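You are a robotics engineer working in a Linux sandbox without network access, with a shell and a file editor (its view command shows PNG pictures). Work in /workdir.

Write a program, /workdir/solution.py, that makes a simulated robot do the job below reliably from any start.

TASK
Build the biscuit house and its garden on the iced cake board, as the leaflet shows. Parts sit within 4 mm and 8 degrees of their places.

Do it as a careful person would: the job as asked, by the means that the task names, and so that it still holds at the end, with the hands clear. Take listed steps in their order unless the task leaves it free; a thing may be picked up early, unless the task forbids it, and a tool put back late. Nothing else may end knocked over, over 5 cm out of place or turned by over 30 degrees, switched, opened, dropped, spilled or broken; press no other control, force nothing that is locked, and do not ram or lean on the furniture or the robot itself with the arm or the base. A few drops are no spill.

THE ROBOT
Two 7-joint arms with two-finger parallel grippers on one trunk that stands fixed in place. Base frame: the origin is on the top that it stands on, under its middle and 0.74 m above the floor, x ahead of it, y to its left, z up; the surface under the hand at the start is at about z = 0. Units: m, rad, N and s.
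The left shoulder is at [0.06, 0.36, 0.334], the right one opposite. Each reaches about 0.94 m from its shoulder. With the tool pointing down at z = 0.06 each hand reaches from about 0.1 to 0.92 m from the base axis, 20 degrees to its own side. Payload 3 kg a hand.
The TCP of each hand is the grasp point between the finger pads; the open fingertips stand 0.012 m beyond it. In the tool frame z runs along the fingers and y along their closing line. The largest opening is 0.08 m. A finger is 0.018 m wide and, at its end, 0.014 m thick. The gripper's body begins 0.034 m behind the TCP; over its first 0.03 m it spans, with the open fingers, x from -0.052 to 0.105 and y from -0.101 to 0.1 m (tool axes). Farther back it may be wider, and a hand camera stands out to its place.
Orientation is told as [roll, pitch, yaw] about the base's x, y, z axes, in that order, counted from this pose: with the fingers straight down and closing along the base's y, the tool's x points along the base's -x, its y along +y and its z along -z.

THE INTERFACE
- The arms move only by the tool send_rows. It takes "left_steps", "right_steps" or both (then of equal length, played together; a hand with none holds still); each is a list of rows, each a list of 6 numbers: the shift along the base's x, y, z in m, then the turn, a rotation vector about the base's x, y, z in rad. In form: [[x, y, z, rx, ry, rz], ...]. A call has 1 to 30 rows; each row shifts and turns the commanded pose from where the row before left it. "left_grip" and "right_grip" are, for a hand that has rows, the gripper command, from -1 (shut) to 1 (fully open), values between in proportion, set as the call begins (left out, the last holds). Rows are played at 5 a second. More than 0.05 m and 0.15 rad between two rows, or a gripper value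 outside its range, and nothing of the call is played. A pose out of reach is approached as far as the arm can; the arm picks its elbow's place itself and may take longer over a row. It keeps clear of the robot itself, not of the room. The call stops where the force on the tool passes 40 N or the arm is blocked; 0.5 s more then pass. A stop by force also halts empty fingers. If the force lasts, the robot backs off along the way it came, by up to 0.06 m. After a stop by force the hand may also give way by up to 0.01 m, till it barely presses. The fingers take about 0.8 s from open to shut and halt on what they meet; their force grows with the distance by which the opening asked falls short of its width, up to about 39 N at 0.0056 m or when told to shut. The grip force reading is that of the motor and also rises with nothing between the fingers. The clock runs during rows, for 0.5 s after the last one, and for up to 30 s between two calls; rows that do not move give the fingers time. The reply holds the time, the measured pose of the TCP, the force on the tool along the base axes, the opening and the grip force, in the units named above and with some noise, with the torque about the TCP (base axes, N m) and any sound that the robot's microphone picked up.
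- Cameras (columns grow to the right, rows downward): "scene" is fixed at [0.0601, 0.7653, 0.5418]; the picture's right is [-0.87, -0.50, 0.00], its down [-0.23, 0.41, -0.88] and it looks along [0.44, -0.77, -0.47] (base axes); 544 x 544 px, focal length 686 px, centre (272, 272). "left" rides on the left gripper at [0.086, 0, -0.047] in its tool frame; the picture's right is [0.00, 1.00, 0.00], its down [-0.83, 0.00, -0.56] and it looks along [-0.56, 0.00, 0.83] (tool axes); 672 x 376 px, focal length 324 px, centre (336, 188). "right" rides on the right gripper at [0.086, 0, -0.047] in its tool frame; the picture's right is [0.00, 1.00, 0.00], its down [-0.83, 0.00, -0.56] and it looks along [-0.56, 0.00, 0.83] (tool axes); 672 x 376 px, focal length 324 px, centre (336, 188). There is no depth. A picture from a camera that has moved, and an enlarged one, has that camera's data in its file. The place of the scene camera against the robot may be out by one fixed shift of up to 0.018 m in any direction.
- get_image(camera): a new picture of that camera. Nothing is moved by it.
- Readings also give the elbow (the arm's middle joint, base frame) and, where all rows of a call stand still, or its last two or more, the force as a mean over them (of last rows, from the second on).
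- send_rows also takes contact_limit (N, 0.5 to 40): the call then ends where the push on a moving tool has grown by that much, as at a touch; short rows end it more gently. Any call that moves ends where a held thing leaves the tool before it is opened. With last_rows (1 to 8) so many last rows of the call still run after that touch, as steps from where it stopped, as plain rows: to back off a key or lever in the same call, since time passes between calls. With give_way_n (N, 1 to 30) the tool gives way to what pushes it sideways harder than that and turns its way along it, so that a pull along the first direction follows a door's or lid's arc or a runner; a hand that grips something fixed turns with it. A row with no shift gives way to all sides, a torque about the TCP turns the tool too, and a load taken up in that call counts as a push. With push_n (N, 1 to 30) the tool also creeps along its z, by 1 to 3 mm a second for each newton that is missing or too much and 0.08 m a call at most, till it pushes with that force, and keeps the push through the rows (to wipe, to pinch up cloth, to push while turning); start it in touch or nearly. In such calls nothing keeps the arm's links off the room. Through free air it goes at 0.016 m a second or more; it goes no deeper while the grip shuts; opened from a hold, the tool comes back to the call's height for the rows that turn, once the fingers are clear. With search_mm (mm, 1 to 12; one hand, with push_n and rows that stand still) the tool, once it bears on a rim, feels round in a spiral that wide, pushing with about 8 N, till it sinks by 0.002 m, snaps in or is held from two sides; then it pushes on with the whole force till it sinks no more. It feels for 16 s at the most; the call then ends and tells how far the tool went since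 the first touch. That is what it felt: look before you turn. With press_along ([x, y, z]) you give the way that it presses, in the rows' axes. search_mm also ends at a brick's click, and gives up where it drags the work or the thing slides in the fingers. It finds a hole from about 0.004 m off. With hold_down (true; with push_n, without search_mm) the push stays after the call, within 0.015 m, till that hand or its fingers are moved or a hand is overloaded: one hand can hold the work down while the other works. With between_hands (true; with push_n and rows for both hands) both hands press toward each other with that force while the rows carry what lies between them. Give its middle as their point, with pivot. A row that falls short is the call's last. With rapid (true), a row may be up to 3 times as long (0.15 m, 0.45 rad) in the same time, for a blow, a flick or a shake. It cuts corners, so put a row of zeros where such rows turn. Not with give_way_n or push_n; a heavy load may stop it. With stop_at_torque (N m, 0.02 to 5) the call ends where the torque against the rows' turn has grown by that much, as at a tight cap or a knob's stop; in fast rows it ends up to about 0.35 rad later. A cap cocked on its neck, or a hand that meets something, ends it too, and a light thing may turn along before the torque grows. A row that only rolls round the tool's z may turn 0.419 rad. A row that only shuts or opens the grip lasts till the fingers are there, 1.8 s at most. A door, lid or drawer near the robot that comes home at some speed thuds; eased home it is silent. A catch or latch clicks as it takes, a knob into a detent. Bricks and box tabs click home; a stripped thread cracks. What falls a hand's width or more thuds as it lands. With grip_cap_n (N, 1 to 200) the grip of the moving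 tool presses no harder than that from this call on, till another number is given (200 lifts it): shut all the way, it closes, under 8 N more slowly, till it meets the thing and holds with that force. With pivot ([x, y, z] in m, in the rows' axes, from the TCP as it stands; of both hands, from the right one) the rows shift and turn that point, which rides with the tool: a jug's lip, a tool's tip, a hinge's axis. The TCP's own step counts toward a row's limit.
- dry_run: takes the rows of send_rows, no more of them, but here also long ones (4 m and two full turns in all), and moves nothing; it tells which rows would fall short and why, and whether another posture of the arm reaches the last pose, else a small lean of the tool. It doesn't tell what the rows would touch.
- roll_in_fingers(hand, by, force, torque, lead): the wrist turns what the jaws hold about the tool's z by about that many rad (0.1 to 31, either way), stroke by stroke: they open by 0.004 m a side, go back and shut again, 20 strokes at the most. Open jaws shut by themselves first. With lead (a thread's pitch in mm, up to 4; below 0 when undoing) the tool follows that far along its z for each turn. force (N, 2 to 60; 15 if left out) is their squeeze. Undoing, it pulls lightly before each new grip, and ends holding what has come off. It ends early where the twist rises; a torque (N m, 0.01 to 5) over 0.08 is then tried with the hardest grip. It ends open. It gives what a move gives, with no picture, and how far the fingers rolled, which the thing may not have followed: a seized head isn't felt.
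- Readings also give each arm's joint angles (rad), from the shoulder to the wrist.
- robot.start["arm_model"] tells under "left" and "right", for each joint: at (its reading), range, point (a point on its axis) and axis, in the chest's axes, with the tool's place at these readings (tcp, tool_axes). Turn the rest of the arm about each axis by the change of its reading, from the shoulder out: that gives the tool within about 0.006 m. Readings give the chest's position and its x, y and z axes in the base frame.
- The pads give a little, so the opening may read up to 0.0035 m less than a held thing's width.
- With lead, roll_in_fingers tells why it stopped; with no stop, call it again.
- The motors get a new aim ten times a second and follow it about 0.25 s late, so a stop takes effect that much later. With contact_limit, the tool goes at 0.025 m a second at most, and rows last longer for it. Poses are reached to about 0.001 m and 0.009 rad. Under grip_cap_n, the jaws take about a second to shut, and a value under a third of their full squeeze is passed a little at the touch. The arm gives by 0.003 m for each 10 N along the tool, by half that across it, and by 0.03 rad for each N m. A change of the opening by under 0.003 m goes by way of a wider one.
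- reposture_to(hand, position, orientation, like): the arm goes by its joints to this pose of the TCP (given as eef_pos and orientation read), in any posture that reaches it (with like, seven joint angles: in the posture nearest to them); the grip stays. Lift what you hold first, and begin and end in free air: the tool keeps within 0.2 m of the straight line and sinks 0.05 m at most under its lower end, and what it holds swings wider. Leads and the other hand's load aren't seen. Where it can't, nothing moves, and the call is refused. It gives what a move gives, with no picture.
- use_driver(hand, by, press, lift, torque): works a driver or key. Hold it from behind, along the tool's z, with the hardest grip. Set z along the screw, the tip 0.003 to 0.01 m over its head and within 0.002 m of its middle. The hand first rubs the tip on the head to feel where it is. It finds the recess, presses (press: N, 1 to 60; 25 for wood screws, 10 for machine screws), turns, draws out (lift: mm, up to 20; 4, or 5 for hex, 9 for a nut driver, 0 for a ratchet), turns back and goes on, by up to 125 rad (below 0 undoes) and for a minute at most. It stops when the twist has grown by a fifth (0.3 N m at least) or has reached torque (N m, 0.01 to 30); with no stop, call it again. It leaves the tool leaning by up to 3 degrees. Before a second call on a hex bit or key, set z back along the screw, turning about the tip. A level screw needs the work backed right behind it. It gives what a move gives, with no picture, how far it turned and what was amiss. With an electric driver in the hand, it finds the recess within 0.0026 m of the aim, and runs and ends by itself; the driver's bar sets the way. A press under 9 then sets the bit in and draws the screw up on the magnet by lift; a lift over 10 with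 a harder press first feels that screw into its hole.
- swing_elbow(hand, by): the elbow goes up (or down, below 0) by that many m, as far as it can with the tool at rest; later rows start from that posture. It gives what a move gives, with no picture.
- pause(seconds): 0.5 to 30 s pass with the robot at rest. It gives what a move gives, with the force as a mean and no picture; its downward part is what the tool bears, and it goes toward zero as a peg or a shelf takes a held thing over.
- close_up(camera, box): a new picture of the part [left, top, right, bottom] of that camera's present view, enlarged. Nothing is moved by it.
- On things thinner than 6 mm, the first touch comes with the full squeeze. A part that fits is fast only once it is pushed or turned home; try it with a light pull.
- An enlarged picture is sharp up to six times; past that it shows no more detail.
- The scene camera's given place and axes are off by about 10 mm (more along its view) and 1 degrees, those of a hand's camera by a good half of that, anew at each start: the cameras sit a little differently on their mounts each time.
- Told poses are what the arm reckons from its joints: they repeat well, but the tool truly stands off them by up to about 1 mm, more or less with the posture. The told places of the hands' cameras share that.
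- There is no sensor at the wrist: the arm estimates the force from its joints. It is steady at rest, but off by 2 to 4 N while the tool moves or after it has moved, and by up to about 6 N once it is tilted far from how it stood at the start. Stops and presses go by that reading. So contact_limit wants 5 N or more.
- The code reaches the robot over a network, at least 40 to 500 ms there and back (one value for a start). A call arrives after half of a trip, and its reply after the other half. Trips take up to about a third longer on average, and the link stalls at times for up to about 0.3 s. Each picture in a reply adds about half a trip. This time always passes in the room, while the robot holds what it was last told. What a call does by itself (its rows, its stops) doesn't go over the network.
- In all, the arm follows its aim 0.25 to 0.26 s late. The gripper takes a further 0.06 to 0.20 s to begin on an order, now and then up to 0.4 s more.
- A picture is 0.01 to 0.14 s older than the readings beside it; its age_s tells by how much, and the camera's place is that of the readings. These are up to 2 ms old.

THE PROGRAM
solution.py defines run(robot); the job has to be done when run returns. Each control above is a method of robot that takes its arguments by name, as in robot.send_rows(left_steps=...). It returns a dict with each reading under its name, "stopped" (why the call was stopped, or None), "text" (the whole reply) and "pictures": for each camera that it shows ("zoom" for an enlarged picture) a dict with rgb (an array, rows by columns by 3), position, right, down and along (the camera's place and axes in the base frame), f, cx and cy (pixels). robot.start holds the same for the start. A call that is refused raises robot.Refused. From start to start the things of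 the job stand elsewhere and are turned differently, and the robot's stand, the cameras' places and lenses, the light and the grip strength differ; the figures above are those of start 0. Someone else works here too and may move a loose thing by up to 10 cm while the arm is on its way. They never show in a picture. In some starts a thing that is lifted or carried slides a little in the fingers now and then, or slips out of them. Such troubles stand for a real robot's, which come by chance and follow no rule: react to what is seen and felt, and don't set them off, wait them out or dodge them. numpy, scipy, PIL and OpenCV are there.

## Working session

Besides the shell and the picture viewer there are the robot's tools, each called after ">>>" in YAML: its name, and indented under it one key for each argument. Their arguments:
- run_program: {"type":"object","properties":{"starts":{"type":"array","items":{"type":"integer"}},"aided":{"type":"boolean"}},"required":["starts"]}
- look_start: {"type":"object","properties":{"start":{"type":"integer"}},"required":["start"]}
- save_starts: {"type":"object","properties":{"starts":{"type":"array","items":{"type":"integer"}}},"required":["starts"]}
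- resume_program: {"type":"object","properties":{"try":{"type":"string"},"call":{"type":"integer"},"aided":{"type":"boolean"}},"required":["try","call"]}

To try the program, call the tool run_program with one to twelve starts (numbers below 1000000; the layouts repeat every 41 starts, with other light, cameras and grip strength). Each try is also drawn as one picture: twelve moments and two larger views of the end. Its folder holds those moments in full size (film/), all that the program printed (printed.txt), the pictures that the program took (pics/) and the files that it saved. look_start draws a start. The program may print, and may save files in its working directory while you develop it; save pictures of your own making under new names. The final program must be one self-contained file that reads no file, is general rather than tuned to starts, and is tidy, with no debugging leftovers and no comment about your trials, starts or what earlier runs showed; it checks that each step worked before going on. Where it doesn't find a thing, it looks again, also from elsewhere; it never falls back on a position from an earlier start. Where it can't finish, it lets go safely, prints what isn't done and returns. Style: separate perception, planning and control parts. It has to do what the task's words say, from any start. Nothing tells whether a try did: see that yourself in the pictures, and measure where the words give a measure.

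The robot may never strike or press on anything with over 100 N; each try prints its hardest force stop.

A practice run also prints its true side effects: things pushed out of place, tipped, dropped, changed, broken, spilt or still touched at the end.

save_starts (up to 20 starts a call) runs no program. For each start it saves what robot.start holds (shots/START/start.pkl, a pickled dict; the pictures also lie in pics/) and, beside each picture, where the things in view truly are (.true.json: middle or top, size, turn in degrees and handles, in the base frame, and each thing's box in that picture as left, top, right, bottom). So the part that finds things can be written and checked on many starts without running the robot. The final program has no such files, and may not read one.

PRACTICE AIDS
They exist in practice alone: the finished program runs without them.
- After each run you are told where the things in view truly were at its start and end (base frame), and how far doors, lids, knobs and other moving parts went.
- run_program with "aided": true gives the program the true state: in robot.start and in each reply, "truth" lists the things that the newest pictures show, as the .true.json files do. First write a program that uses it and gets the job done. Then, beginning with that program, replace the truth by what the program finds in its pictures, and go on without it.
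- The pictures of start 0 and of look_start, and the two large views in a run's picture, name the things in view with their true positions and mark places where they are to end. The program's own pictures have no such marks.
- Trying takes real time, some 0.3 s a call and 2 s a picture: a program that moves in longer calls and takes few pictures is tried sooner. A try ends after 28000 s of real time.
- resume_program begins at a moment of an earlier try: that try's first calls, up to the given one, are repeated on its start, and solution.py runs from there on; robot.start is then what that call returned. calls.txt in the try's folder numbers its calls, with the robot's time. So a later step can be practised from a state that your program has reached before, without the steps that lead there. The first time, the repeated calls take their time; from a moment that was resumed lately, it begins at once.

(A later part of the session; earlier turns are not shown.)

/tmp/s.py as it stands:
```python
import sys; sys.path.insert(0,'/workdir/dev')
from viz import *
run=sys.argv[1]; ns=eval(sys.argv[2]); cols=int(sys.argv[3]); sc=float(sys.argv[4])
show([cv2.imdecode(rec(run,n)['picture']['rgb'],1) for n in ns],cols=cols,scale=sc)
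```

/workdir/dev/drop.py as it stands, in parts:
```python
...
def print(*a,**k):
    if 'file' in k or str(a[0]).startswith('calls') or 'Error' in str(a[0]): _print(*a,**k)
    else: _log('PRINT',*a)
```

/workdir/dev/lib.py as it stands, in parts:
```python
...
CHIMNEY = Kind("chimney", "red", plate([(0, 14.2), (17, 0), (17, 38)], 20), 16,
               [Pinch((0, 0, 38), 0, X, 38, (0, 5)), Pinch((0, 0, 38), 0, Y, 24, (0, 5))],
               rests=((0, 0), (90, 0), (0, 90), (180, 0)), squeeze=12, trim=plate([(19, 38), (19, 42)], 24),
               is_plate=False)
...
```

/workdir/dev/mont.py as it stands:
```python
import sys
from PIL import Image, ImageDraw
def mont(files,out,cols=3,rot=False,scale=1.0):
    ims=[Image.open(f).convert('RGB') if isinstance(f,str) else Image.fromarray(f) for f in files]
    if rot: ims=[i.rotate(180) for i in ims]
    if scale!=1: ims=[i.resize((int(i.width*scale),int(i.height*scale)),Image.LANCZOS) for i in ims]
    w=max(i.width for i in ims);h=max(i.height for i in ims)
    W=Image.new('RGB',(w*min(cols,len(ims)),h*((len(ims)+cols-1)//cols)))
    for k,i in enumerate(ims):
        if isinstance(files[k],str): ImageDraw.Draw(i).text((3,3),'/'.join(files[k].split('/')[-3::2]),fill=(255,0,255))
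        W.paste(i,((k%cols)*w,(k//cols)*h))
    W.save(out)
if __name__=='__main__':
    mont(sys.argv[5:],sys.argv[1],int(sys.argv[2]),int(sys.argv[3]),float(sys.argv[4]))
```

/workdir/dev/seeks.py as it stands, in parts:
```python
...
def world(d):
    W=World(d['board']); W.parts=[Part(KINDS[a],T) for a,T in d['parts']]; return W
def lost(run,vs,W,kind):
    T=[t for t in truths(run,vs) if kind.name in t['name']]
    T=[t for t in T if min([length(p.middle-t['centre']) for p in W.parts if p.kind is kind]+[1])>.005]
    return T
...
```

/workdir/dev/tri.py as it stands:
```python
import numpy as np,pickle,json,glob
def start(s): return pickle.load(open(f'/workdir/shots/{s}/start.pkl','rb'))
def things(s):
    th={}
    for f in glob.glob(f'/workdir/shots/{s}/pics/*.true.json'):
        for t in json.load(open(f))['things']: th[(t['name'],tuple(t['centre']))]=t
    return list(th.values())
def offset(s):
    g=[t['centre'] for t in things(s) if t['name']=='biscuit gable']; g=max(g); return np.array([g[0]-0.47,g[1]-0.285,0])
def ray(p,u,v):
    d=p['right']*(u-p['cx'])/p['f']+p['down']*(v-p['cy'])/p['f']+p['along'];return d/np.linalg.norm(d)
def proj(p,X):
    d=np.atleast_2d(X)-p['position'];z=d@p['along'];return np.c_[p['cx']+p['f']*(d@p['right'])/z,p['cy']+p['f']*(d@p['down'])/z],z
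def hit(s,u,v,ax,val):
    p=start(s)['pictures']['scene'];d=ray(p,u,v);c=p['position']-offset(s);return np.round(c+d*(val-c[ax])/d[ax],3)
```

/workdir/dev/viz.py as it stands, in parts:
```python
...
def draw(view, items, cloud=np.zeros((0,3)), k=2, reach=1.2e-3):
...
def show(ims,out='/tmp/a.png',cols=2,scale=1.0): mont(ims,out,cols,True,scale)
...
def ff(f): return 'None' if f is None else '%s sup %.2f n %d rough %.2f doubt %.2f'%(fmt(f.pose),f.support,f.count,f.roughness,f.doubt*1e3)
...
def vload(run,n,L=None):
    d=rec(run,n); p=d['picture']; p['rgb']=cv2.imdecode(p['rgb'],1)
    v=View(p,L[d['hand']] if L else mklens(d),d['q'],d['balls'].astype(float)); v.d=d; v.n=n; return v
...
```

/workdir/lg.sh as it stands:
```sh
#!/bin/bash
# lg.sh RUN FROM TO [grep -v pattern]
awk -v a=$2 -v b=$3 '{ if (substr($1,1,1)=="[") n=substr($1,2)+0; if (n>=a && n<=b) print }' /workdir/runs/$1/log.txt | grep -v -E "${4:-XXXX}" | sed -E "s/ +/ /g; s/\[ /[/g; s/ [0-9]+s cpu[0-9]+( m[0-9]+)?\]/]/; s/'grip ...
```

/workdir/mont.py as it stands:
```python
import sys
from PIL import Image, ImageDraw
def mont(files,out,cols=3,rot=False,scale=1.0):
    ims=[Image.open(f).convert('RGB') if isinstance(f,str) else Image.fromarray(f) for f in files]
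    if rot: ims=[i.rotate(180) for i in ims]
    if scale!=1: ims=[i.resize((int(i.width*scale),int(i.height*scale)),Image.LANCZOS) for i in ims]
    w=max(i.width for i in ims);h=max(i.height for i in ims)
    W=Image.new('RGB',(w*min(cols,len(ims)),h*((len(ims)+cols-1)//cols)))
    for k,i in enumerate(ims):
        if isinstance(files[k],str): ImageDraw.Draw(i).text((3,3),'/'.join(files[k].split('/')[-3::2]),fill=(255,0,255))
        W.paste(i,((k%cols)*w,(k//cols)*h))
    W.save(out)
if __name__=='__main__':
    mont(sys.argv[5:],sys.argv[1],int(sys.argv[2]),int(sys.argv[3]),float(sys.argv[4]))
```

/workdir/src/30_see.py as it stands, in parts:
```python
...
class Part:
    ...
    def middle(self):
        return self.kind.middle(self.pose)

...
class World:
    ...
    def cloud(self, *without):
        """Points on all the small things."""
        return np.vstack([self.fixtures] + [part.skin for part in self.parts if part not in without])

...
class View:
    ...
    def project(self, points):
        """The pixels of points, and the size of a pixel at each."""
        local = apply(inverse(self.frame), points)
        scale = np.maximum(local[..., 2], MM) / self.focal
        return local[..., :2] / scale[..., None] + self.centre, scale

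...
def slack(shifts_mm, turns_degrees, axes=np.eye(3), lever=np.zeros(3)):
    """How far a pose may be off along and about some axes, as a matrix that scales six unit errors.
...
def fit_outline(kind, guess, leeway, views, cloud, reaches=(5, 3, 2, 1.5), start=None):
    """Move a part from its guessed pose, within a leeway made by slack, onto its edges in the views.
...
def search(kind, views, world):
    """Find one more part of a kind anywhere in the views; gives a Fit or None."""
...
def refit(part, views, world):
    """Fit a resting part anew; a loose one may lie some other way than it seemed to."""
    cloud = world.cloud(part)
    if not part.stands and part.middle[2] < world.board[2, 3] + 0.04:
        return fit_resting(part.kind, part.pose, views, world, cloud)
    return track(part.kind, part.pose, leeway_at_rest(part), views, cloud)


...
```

```bash
cd /workdir && cat > /tmp/d.py <<'E'
import sys; sys.path.insert(0,'/workdir/dev')
from viz import *
from seeks import *
ims=[]
for run,n0,kind in eval(sys.argv[1]):
    V=[vload(run,n) for n in range(n0,n0+4)]; W=world(V[0].d)
    fit=search(kind,V,W); T=lost(run,range(n0,n0+4),W,kind)
    print(run,ff(fit),fit and kind.middle(fit.pose),[ (t['centre'],t['tilt'],t['yaw']) for t in T])
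    k=2 if kind.radius>.05 else 3
    for v in V:
        im=draw(v,[(kind,fit.pose)] if fit else [],W.cloud(),k=k)
        u=(v.project(np.array(T[0]['centre']) if T else kind.middle(fit.pose))[0]*k).astype(int)
        im=cv2.copyMakeBorder(im,150,450,150,450,0)
        u=np.clip(u,0,v.size*k)
        ims.append(im[u[1]:u[1]+300,u[0]:u[0]+300])
show(ims,cols=4)
E
BLURX=2 python /tmp/d.py "[('025_start12',241,FENCE),('025_start19',28,WALL),('022_start15',80,WALL)]"; ./lg.sh 025_start12 510 560 "zzz" 150 | head -70
```

```text
025_start12 [ 351.8 -204.5   15.5] [  96.3    0.7 -102.6] sup 0.89 n 507 rough 0.27 doubt 0.83 [ 0.33529762 -0.20075481  0.01360961] [([0.335, -0.201, 0.013], 90, -103.0)]
025_start19 [288.6  86.9  22.3] [-68.8   0.   89.8] sup 0.92 n 669 rough 0.28 doubt 0.74 [0.26157129 0.08698    0.0327717 ] [([0.264, 0.086, 0.036], 59, -90.0)]
022_start15 None None [([0.295, 0.297, 0.025], 114, -90.0)]
[510] repost left [1.27 0.7 -0.35 1.59 -0.06 0.94 1.81] dq 0.01 [0.3 0.9 -0.8] w 0.0 
[511] view 137 left f 839 eye [0.411 -0.252 0.171] along [0.55 0.55 -0.63]
[511] fit_resting chimney [533.5 -130.6 -0.7] [-0.1 0.2 -93.4] sup 0.91 n 473 rough 0.34 doubt 0.41
[511] >> take left [533.5 -130.6 -0.7] [0.1 -0.2 86.6] grip [0. 0. 41.] tool [-0. 0. -93.] q [0.7 0.8 0.1 1.6 -0.1 0.7 -0.8]
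[512] rows left 4 [0. 0. 0. 0. 0. 0.] {cap: 15, 'left_grip': 0.0} -> [0.4752, -0.1874, 0.1472] [-0.002, -0.276, 0.785] F [0.7, 0.0, -1.4] w 0.04 0.1 
[512] >> come_to left [533.6 -130.7 40.3] [-0. 0. -93.] goal [533.5 -130.6 -0.7] [0.1 -0.2 86.6]
[513] repost left [0.72 0.69 0.09 1.66 -0.08 0.79 -0.78] dq 0.04 [0.6 0.9 -0.7] w 0.04 
[514] view 138 left f 601 eye [0.539 -0.049 0.155] along [-0.04 -0.57 -0.82]
[515] rows left 6 [-0.6 -0.8 -25.3 0.6 2.4 2.6] -> [0.5332, -0.1312, 0.0799] [0.002, 0.002, -1.632] F [0.9, 1.4, 0.1] w 0.04 0.0 
[516] rows left 22 [0.3 -0.2 -39.1 0.6 2.4 0.6] {lim: 7} -> [0.5331, -0.131, 0.0405] [-0.01, 0.007, -1.632] F [1.1, -0.3, -0.9] w 0.04 0.1 
[517] rows left 9 [0. 0. 0. 0. 0. 0.] {cap: 12, 'left_grip': -1.0} -> [0.5332, -0.131, 0.0406] [-0.011, 0.005, -1.632] F [1.3, -0.4, -1.0] w 0.0232 9.
[518] rows left 9 [0.3 -0.4 40.2 -3.2 -10.4 0.5] -> [0.5326, -0.1317, 0.081] [-0.001, 0.002, -1.632] F [0.3, 0.6, -3.1] w 0.0232 9.9 
[518] >> set_down chimney place
[518] >> come_to left [390.1 55.7 157. ] [-1. 0. -90.] goal [390.4 55.3 116.2] [0. 0. 89.9]
[519] repost left [0.66 0.19 0.11 2.22 -0.02 0.74 -0.82] dq 0.01 [0.3 1.3 -0.3] w 0.0232 
[519] DROP chimney [451.8 -19.2 151.1] [0. -0.1 88.4]
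[520] rows left 3 [-24.2 30.7 16. 0.6 0.5 10.5] {'left_grip': -0.1} -> [0.4274, 0.0102, 0.2074] [-0.009, 0.002, -1.592] F [2.0, 1.1, -1.4] w 0.0362 0.
[521] !! come_to it slipped out of the fingers
[521] !! set_down it slipped out of the fingers
[521] !! advance it slipped out of the fingers
[521] PRINT At the chimney: it slipped out of the fingers.
[521] >> advance chimney 1
[521] >> seek 
[522] repost left [0.66 0.01 0.12 2.36 0.34 0.68 1.82] dq 0.01 [0.4 0.6 -0.2] w 0.0 
[523] view 139 left f 324 eye [0.402 -0.083 0.305] along [0.1 0.34 -0.94]
[524] repost left [0.9 0.11 -0.14 2.46 0.47 0.44 1.93] dq 0.04 [0.3 0.8 0.3] w 0.0 
[525] view 140 left f 324 eye [0.427 -0.06 0.235] along [0.01 0.35 -0.94]
[526] repost left [0.63 0.01 0.13 2.34 0.35 0.76 1.56] dq 0.21 [-0.1 0.5 -0.6] w 0.0 
[527] view 141 left f 324 eye [0.378 -0.073 0.305] along [0.18 0.3 -0.94]
[528] repost left [0.72 0.01 0.04 2.34 0.35 0.76 1.56] dq 0.12 [0. 0.5 -0.6] w 0.0 
[529] view 142 left f 324 eye [0.379 -0.073 0.305] along [0.18 0.3 -0.94]
[529] fit_resting chimney [538.5 -26.2 70.1] [177.5 -32.5 -18.7] sup 0.61 n 275 rough 0.57 doubt 3.67
[529] search chimney [538.5 -26.2 70.1] [177.5 -32.5 -18.7] sup 0.61 n 275 rough 0.57 doubt 3.67
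[529] >> review 
[530] repost left [0.69 0.28 0.17 1.95 -0.11 1.19 -3.28] dq 0.08 [0.4 0.7 -0.5] w 0.0 
[531] view 143 left f 546 eye [0.479 -0.124 0.25 ] along [-0.38 0.67 -0.64]
[532] repost left [0.7 -0.35 0.24 2.82 -0.21 0.45 0.84] dq 0.02 [0. 0.9 -0.1] w 0.0 
[533] view 144 left f 518 eye [0.225 0.07 0.249] along [0.75 -0.2 -0.63]
[533] track roof [143, 144] [390.5 49.4 120.7] [132. 0.1 -0.3] sup 0.75 n 321 rough 0.39 doubt 0.68 moved [1.1 -1.2 1.7] [-3. -0.7 -0.7]
[534] repost left [0.49 -0.02 0.05 2.38 0.35 0.87 -2.05] dq 0.09 [-0.1 0.7 -0.2] w 0.0 
[535] view 145 left f 660 eye [0.514 0.147 0.25 ] along [-0.55 -0.54 -0.64]
[535] track roof [143, 144, 145] [390.2 49.5 120.6] [131.7 0. -0.3] sup 0.78 n 405 rough 0.36 doubt 0.61 moved [0.9 -1.3 1.7] [-3.3 -0.6 -0.6]
[536] repost left [0.71 0.67 0.56 1.65 -0.71 1.69 -3.47] dq 0.01 [0.2 -0.1 0.2] w 0.0 
[537] view 146 left f 711 eye [0.334 -0.193 0.143] along [0.26 0.95 -0.17]
[537] track roof [143, 144, 145, 146] [390.1 52.1 123.8] [131.1 0.1 -0.2] sup 0.83 n 585 rough 0.27 doubt 0.45 moved [0.8 -1. -2.5] [-3.9 -0.6 -0.7]
[538] repost left [0.74 0.44 0.28 1.97 -0.57 1.09 -1.16] dq 0.02 [0.1 0.9 -0. ] w 0.0 
[539] repost left [0.77 0.21 0.01 2.29 -0.43 0.48 1.14] dq 0.03 [0.1 1.1 0.3] w 0.0 
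[540] view 147 left f 880 eye [0.376 -0.029 0.205] along [0.77 -0.01 -0.64]
[541] repost left [0.59 0.12 0.2 2.37 -0.22 0.42 -2.69] dq 0.04 [0.6 0.6 -0.6] w 0.0 
[542] repost left [0.5 0.32 0.17 2.08 -0.18 0.51 -2.86] dq 0.04 [-0. 0.6 0.1] w 0.0 
[543] view 148 left f 870 eye [0.612 -0.067 0.269] along [-0.3 0.18 -0.94]
[543] fit_resting chimney [554.2 -31.2 38.1] [180. 0. 167.8] sup 0.25 n 30 rough 0.77 doubt 1.28
[544] repost left [0.54 0.12 0.25 2.37 -0.22 0.43 -2.68] dq 0.02 [-0.5 1. -0.1] w 0.0 
[545] repost left [0.47 0.08 0.15 2.44 0.43 0.44 -2.26] dq 0.08 [-0. 1.2 -0.4] w 0.0 
[546] repost left [0.4 0.04 0.04 2.51 1.1 0.45 -1.84] dq 0.14 [-0.4 0.6 0.1] w 0.0 
[547] view 149 left f 1109 eye [0.479 0.229 0.184] along [0.23 -0.88 -0.42]
[547] fit_resting chimney [554.2 -31.2 38.1] [180. 0. 167.8] sup 0.16 n 30 rough 0.86 doubt 1.28
[548] repost left [0.18 -0.51 0.09 2.48 0.54 1. -0.86] dq 0.01 [-0.4 0.6 -0.2] w 0.0 
[549] repost left [0.1 -1.05 0. 2.45 0. 1.55 0.1 ] dq 0.01 [-0. 0.4 -0.1] w 0.0 
[550] repost right [0.28 -0.47 0.08 2.4 0.45 0.98 -0.69] dq 0.01 [1. -0.5 -0.7] w 0.0125 
[551] repost right [0.46 0.11 0.17 2.34 0.89 0.41 -1.48] dq 0.04 [0.3 -0.8 0.2] w 0.0125 
[552] repost right [0.32 0.15 0.11 2.45 1.16 0.42 -1.93] dq 0.03 [0.5 -1. 0.2] w 0.0125 
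[553] view 150 right f 857 eye [0.497 -0.238 0.153] along [0.23 0.88 -0.42]
[553] fit_resting chimney [554.2 -31.2 38.1] [180. 0. 167.8] sup 0.12 n 32 rough 0.89 doubt 1.25
[553] !! advance the chimney is not where it was
[553] PRINT At the chimney: the chimney is not where it was.
[553] >> advance chimney 1
[553] >> seek 
[554] repost right [0.46 0.21 0.06 2.19 0.59 0.81 -0.94] dq 0.02 [0.3 -0.9 -0.1] w 0.0125 
[555] repost right [0.57 0.27 0.03 1.93 0.01 1.2 0.07] dq 0.02 [0.9 -1.4 0.2] w 0.0125 
```

View /tmp/a.png

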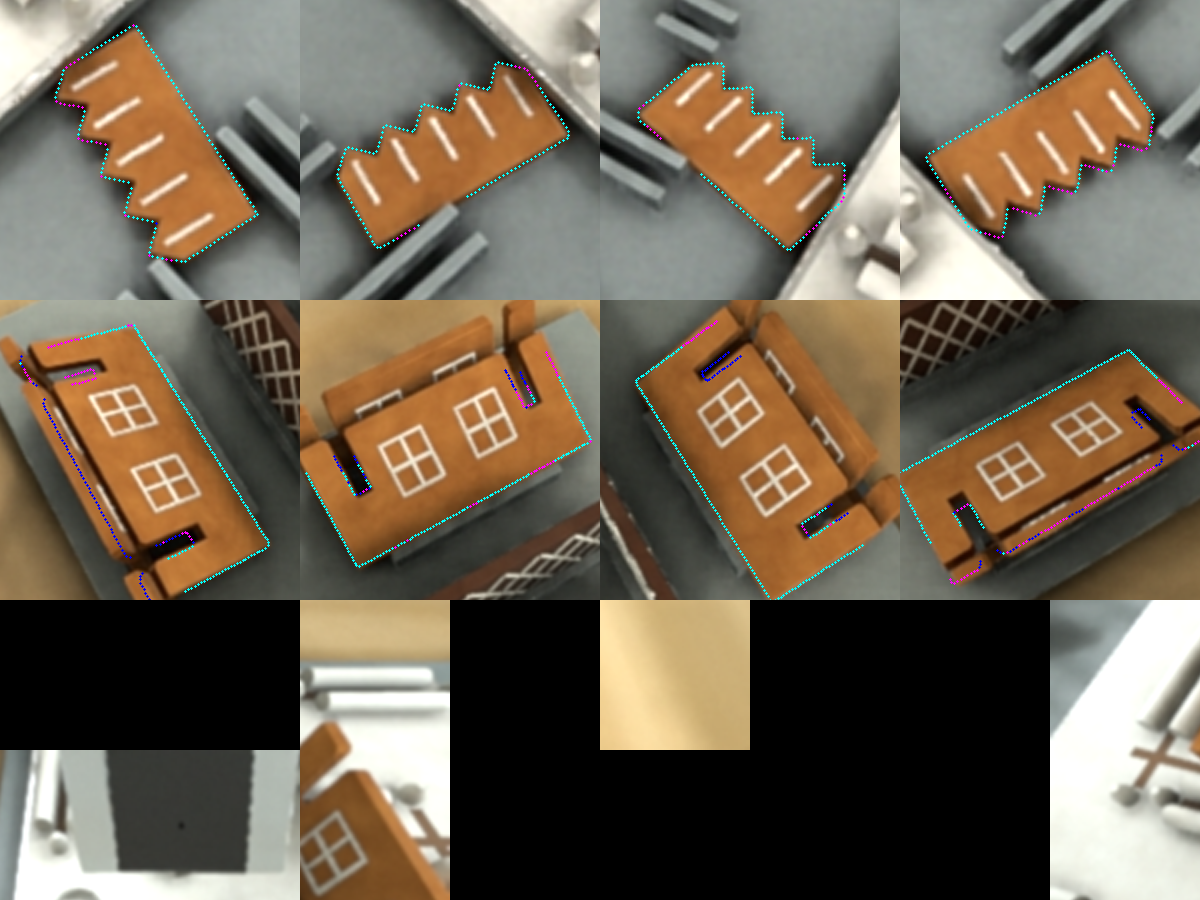

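```bash
cd /workdir && ./lg.sh 025_start12 553 730 "repost\|!!\|rows" 130 | grep -v "view" | head -40;  BLURX=2 python /tmp/d.py "[('025_start12',139,CHIMNEY)]"; cp /tmp/a.png /tmp/b.png; python /tmp/s.py 025_start12 "[147,148,149,150]" 2 0.8
```

```text
[553] fit_resting chimney [554.2 -31.2 38.1] [180. 0. 167.8] sup 0.12 n 32 rough 0.89 doubt 1.25
[553] !! advance the chimney is not where it was
[553] PRINT At the chimney: the chimney is not where it was.
[553] >> advance chimney 1
[553] >> seek 
[554] repost right [0.46 0.21 0.06 2.19 0.59 0.81 -0.94] dq 0.02 [0.3 -0.9 -0.1] w 0.0125 
[555] repost right [0.57 0.27 0.03 1.93 0.01 1.2 0.07] dq 0.02 [0.9 -1.4 0.2] w 0.0125 
[557] repost right [0.5 0.09 0.07 1.81 -0.27 1.26 -1.44] dq 0.02 [0.6 -1.6 -0.4] w 0.0125 
[558] repost right [0.49 0.13 0.07 1.93 -0.29 1.1 -1.4 ] dq 0.03 [0.7 -1.2 -0.3] w 0.0125 
[560] repost right [0.44 0.12 0.16 2.05 -0.06 0.72 -3.03] dq 0.08 [0.8 -0.4 0.5] w 0.0125 
[561] repost right [0.45 0.22 0.15 2.12 -0.09 0.56 -3.01] dq 0.01 [0.3 -0.9 -0.4] w 0.0125 
[563] repost right [0.45 0.12 0.15 2.05 -0.06 0.72 -3.03] dq 0.01 [0.3 -0.8 -0.5] w 0.0125 
[564] repost right [0.6 -0. 0.11 2.33 0.33 0.85 1.28] dq 0.03 [0.5 -1.5 0.1] w 0.0125 
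[565] repost right [0.53 0.24 0.06 2.01 0.28 0.96 1.2 ] dq 0.03 [0.3 -1.2 -0.2] w 0.0125 
[566] fit_resting chimney [576.7 -5.9 10.5] [90.1 0. -11.4] sup 0.72 n 284 rough 0.44 doubt 0.47
[566] search chimney [576.7 -5.9 10.5] [90.1 0. -11.4] sup 0.72 n 284 rough 0.44 doubt 0.47
[567] repost right [0.3 -0.41 0.05 2.23 0.14 1.26 0.66] dq 0.01 [0.5 -0.9 -0.5] w 0.0125 
[568] repost right [0.1 -1.05 0. 2.45 0. 1.55 0.1 ] dq 0.00 [-0.1 -0.2 -0.1] w 0.0125 
[569] repost left [0.09 -0.46 0. 2.53 0.54 1.24 -1.27] dq 0.02 [-0.5 0.1 -0.7] w 0.0 
[570] repost left [0.09 0.12 0.01 2.61 1.07 0.94 -2.63] dq 0.02 [-0.1 0.7 -0.5] w 0.0 
[572] repost left [0.68 -0.14 -0.32 2.78 0.07 0.68 -0.7 ] dq 0.04 [-0.4 -0.1 -0.3] w 0.0 
[573] repost left [1.26 -0.4 -0.63 2.95 -0.94 0.42 1.23] dq 0.01 [-0.1 0.3 -0.8] w 0.0 
[574] track wall [155, 156] [391.2 95.5 22.4] [0.4 -0. -0.4] sup 1.00 n 88 rough 0.05 doubt 1.95 moved [0.1 0.2 -0.1] [0.6 0.1 -0.
[575] repost left [0.42 0.21 0.16 2.19 0.06 1. -2.86] dq 0.00 [-0.2 0.9 -0.6] w 0.0 
[576] track wall [155, 156, 157] [391.5 96.2 22.6] [-2.2 -0.2 0.9] sup 0.93 n 100 rough 0.21 doubt 1.22 moved [0.4 0.9 0.1] [-2. -
[577] repost left [0.52 0.26 0.4 1.99 -0.22 1.18 -3.42] dq 0.04 [0.1 0.2 0.3] w 0.0 
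[579] repost left [0.5 -0.11 0.05 2.5 0.4 0.79 -1.84] dq 0.00 [-0. 0.9 -0.4] w 0.0 
[580] track roof [158, 159] [389.7 53.2 123.1] [130.3 -0.8 -0.8] sup 0.94 n 185 rough 0.12 doubt 1.27 moved [-0.4 -1.1 -0.4] [-0.8
[581] repost left [0.82 0.34 -0.09 2.24 -0.42 0.39 1.11] dq 0.03 [-0.3 0.1 -0.2] w 0.0 
[583] repost left [1.52 0.75 -0.82 1.61 0.41 1.1 1.66] dq 0.02 [0.6 0.8 -0.2] w 0.0 
[584] repost left [1.49 1.19 -0.95 1.22 0.42 1.36 1.98] dq 0.04 [0.4 1.1 0.1] w 0.0 
[585] fit_resting chimney [578.5 -5.1 10.3] [90. -0. -12.2] sup 0.48 n 92 rough 0.60 doubt 0.79
[586] repost left [1.21 0.13 -0.44 1.9 -0.19 0.98 0.54] dq 0.02 [-0.1 0.5 -0.7] w 0.0 
[587] repost left [0.77 0.4 -0.04 2.08 -0.87 0.54 -1.42] dq 0.01 [0.5 0.9 -0.4] w 0.0 
[588] fit_resting chimney [577.5 -5.3 10.5] [90. -0. -11.9] sup 0.66 n 194 rough 0.51 doubt 0.55
[589] repost left [0.6 0.17 0.03 2.26 -0.29 0.54 -1.08] dq 0.02 [-0.5 0.7 -0.3] w 0.0 
[590] repost left [0.43 -0.06 0.1 2.44 0.28 0.53 -0.74] dq 0.11 [-0.3 0.5 -0.1] w 0.0 
[591] repost left [0.43 0.1 0.12 2.47 0.35 0.35 -0.82] dq 0.11 [-0.5 1.1 -0.8] w 0.0 
[592] fit_resting chimney [577.4 -5.4 10.6] [90. -0. -11.8] sup 0.54 n 215 rough 0.60 doubt 0.52
[592] !! advance the chimney is not where it was
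025_start12 [528.  -35.3  63. ] [ 153.1   10.2 -171.6] sup 0.61 n 131 rough 0.49 doubt 4.53 [ 0.52970073 -0.02634474  0.04630912] [([0.572, -0.026, 0.013], 93, -11.0)]
```

View /tmp/b.png

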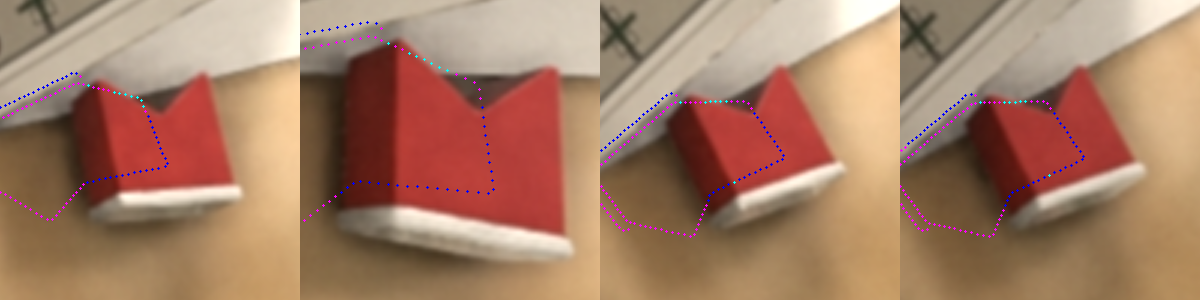

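View /tmp/a.png

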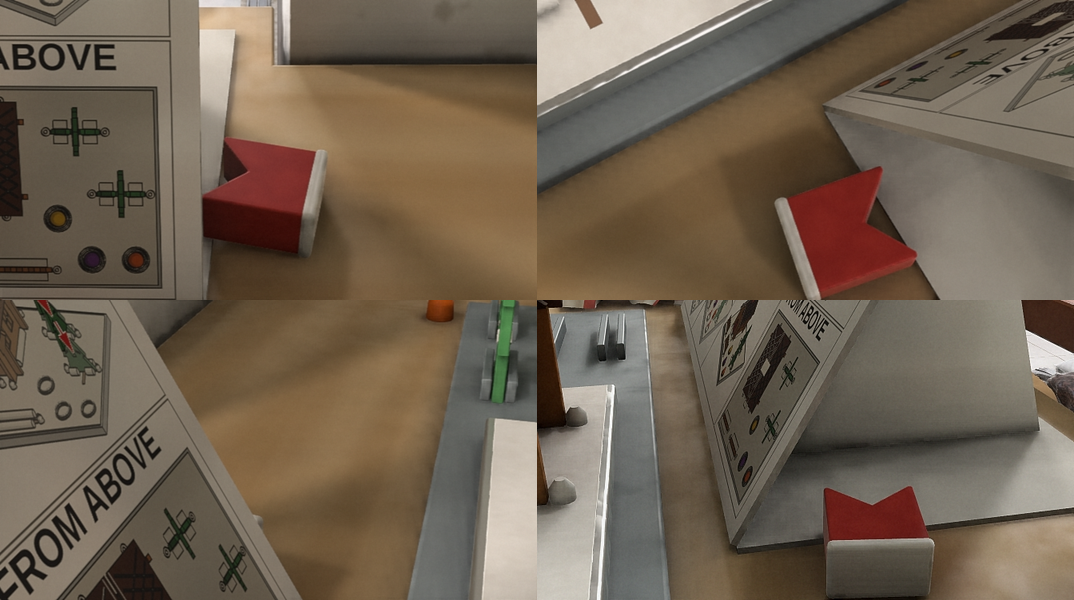

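```bash
cd /workdir && cat > /tmp/d2.py <<'E'
import sys; sys.path.insert(0,'/workdir/dev')
from viz import *
from seeks import *
run='025_start12'
V=[vload(run,n) for n in range(160,164)]; W=world(V[0].d)
p=[p for p in W.parts if p.kind is CHIMNEY][0]
fit=refit(p,V,W); print(ff(fit))
t=fit_outline(CHIMNEY,fit.pose,slack(5,15),V,W.cloud(p),(7,5,3,2,1.5)); print(ff(t))
show([draw(v,[(CHIMNEY,t.pose)],W.cloud(p),k=1,reach=2e-3) for v in V],cols=2)
E
BLURX=2 python /tmp/d2.py
```

```text
[577.4  -5.4  10.6] [ 90.   -0.  -11.7] sup 0.54 n 215 rough 0.60 doubt 0.52
[576.9  -4.6  14.2] [ 94.4  -0.5 -11.2] sup 0.57 n 238 rough 0.56 doubt 0.75
```

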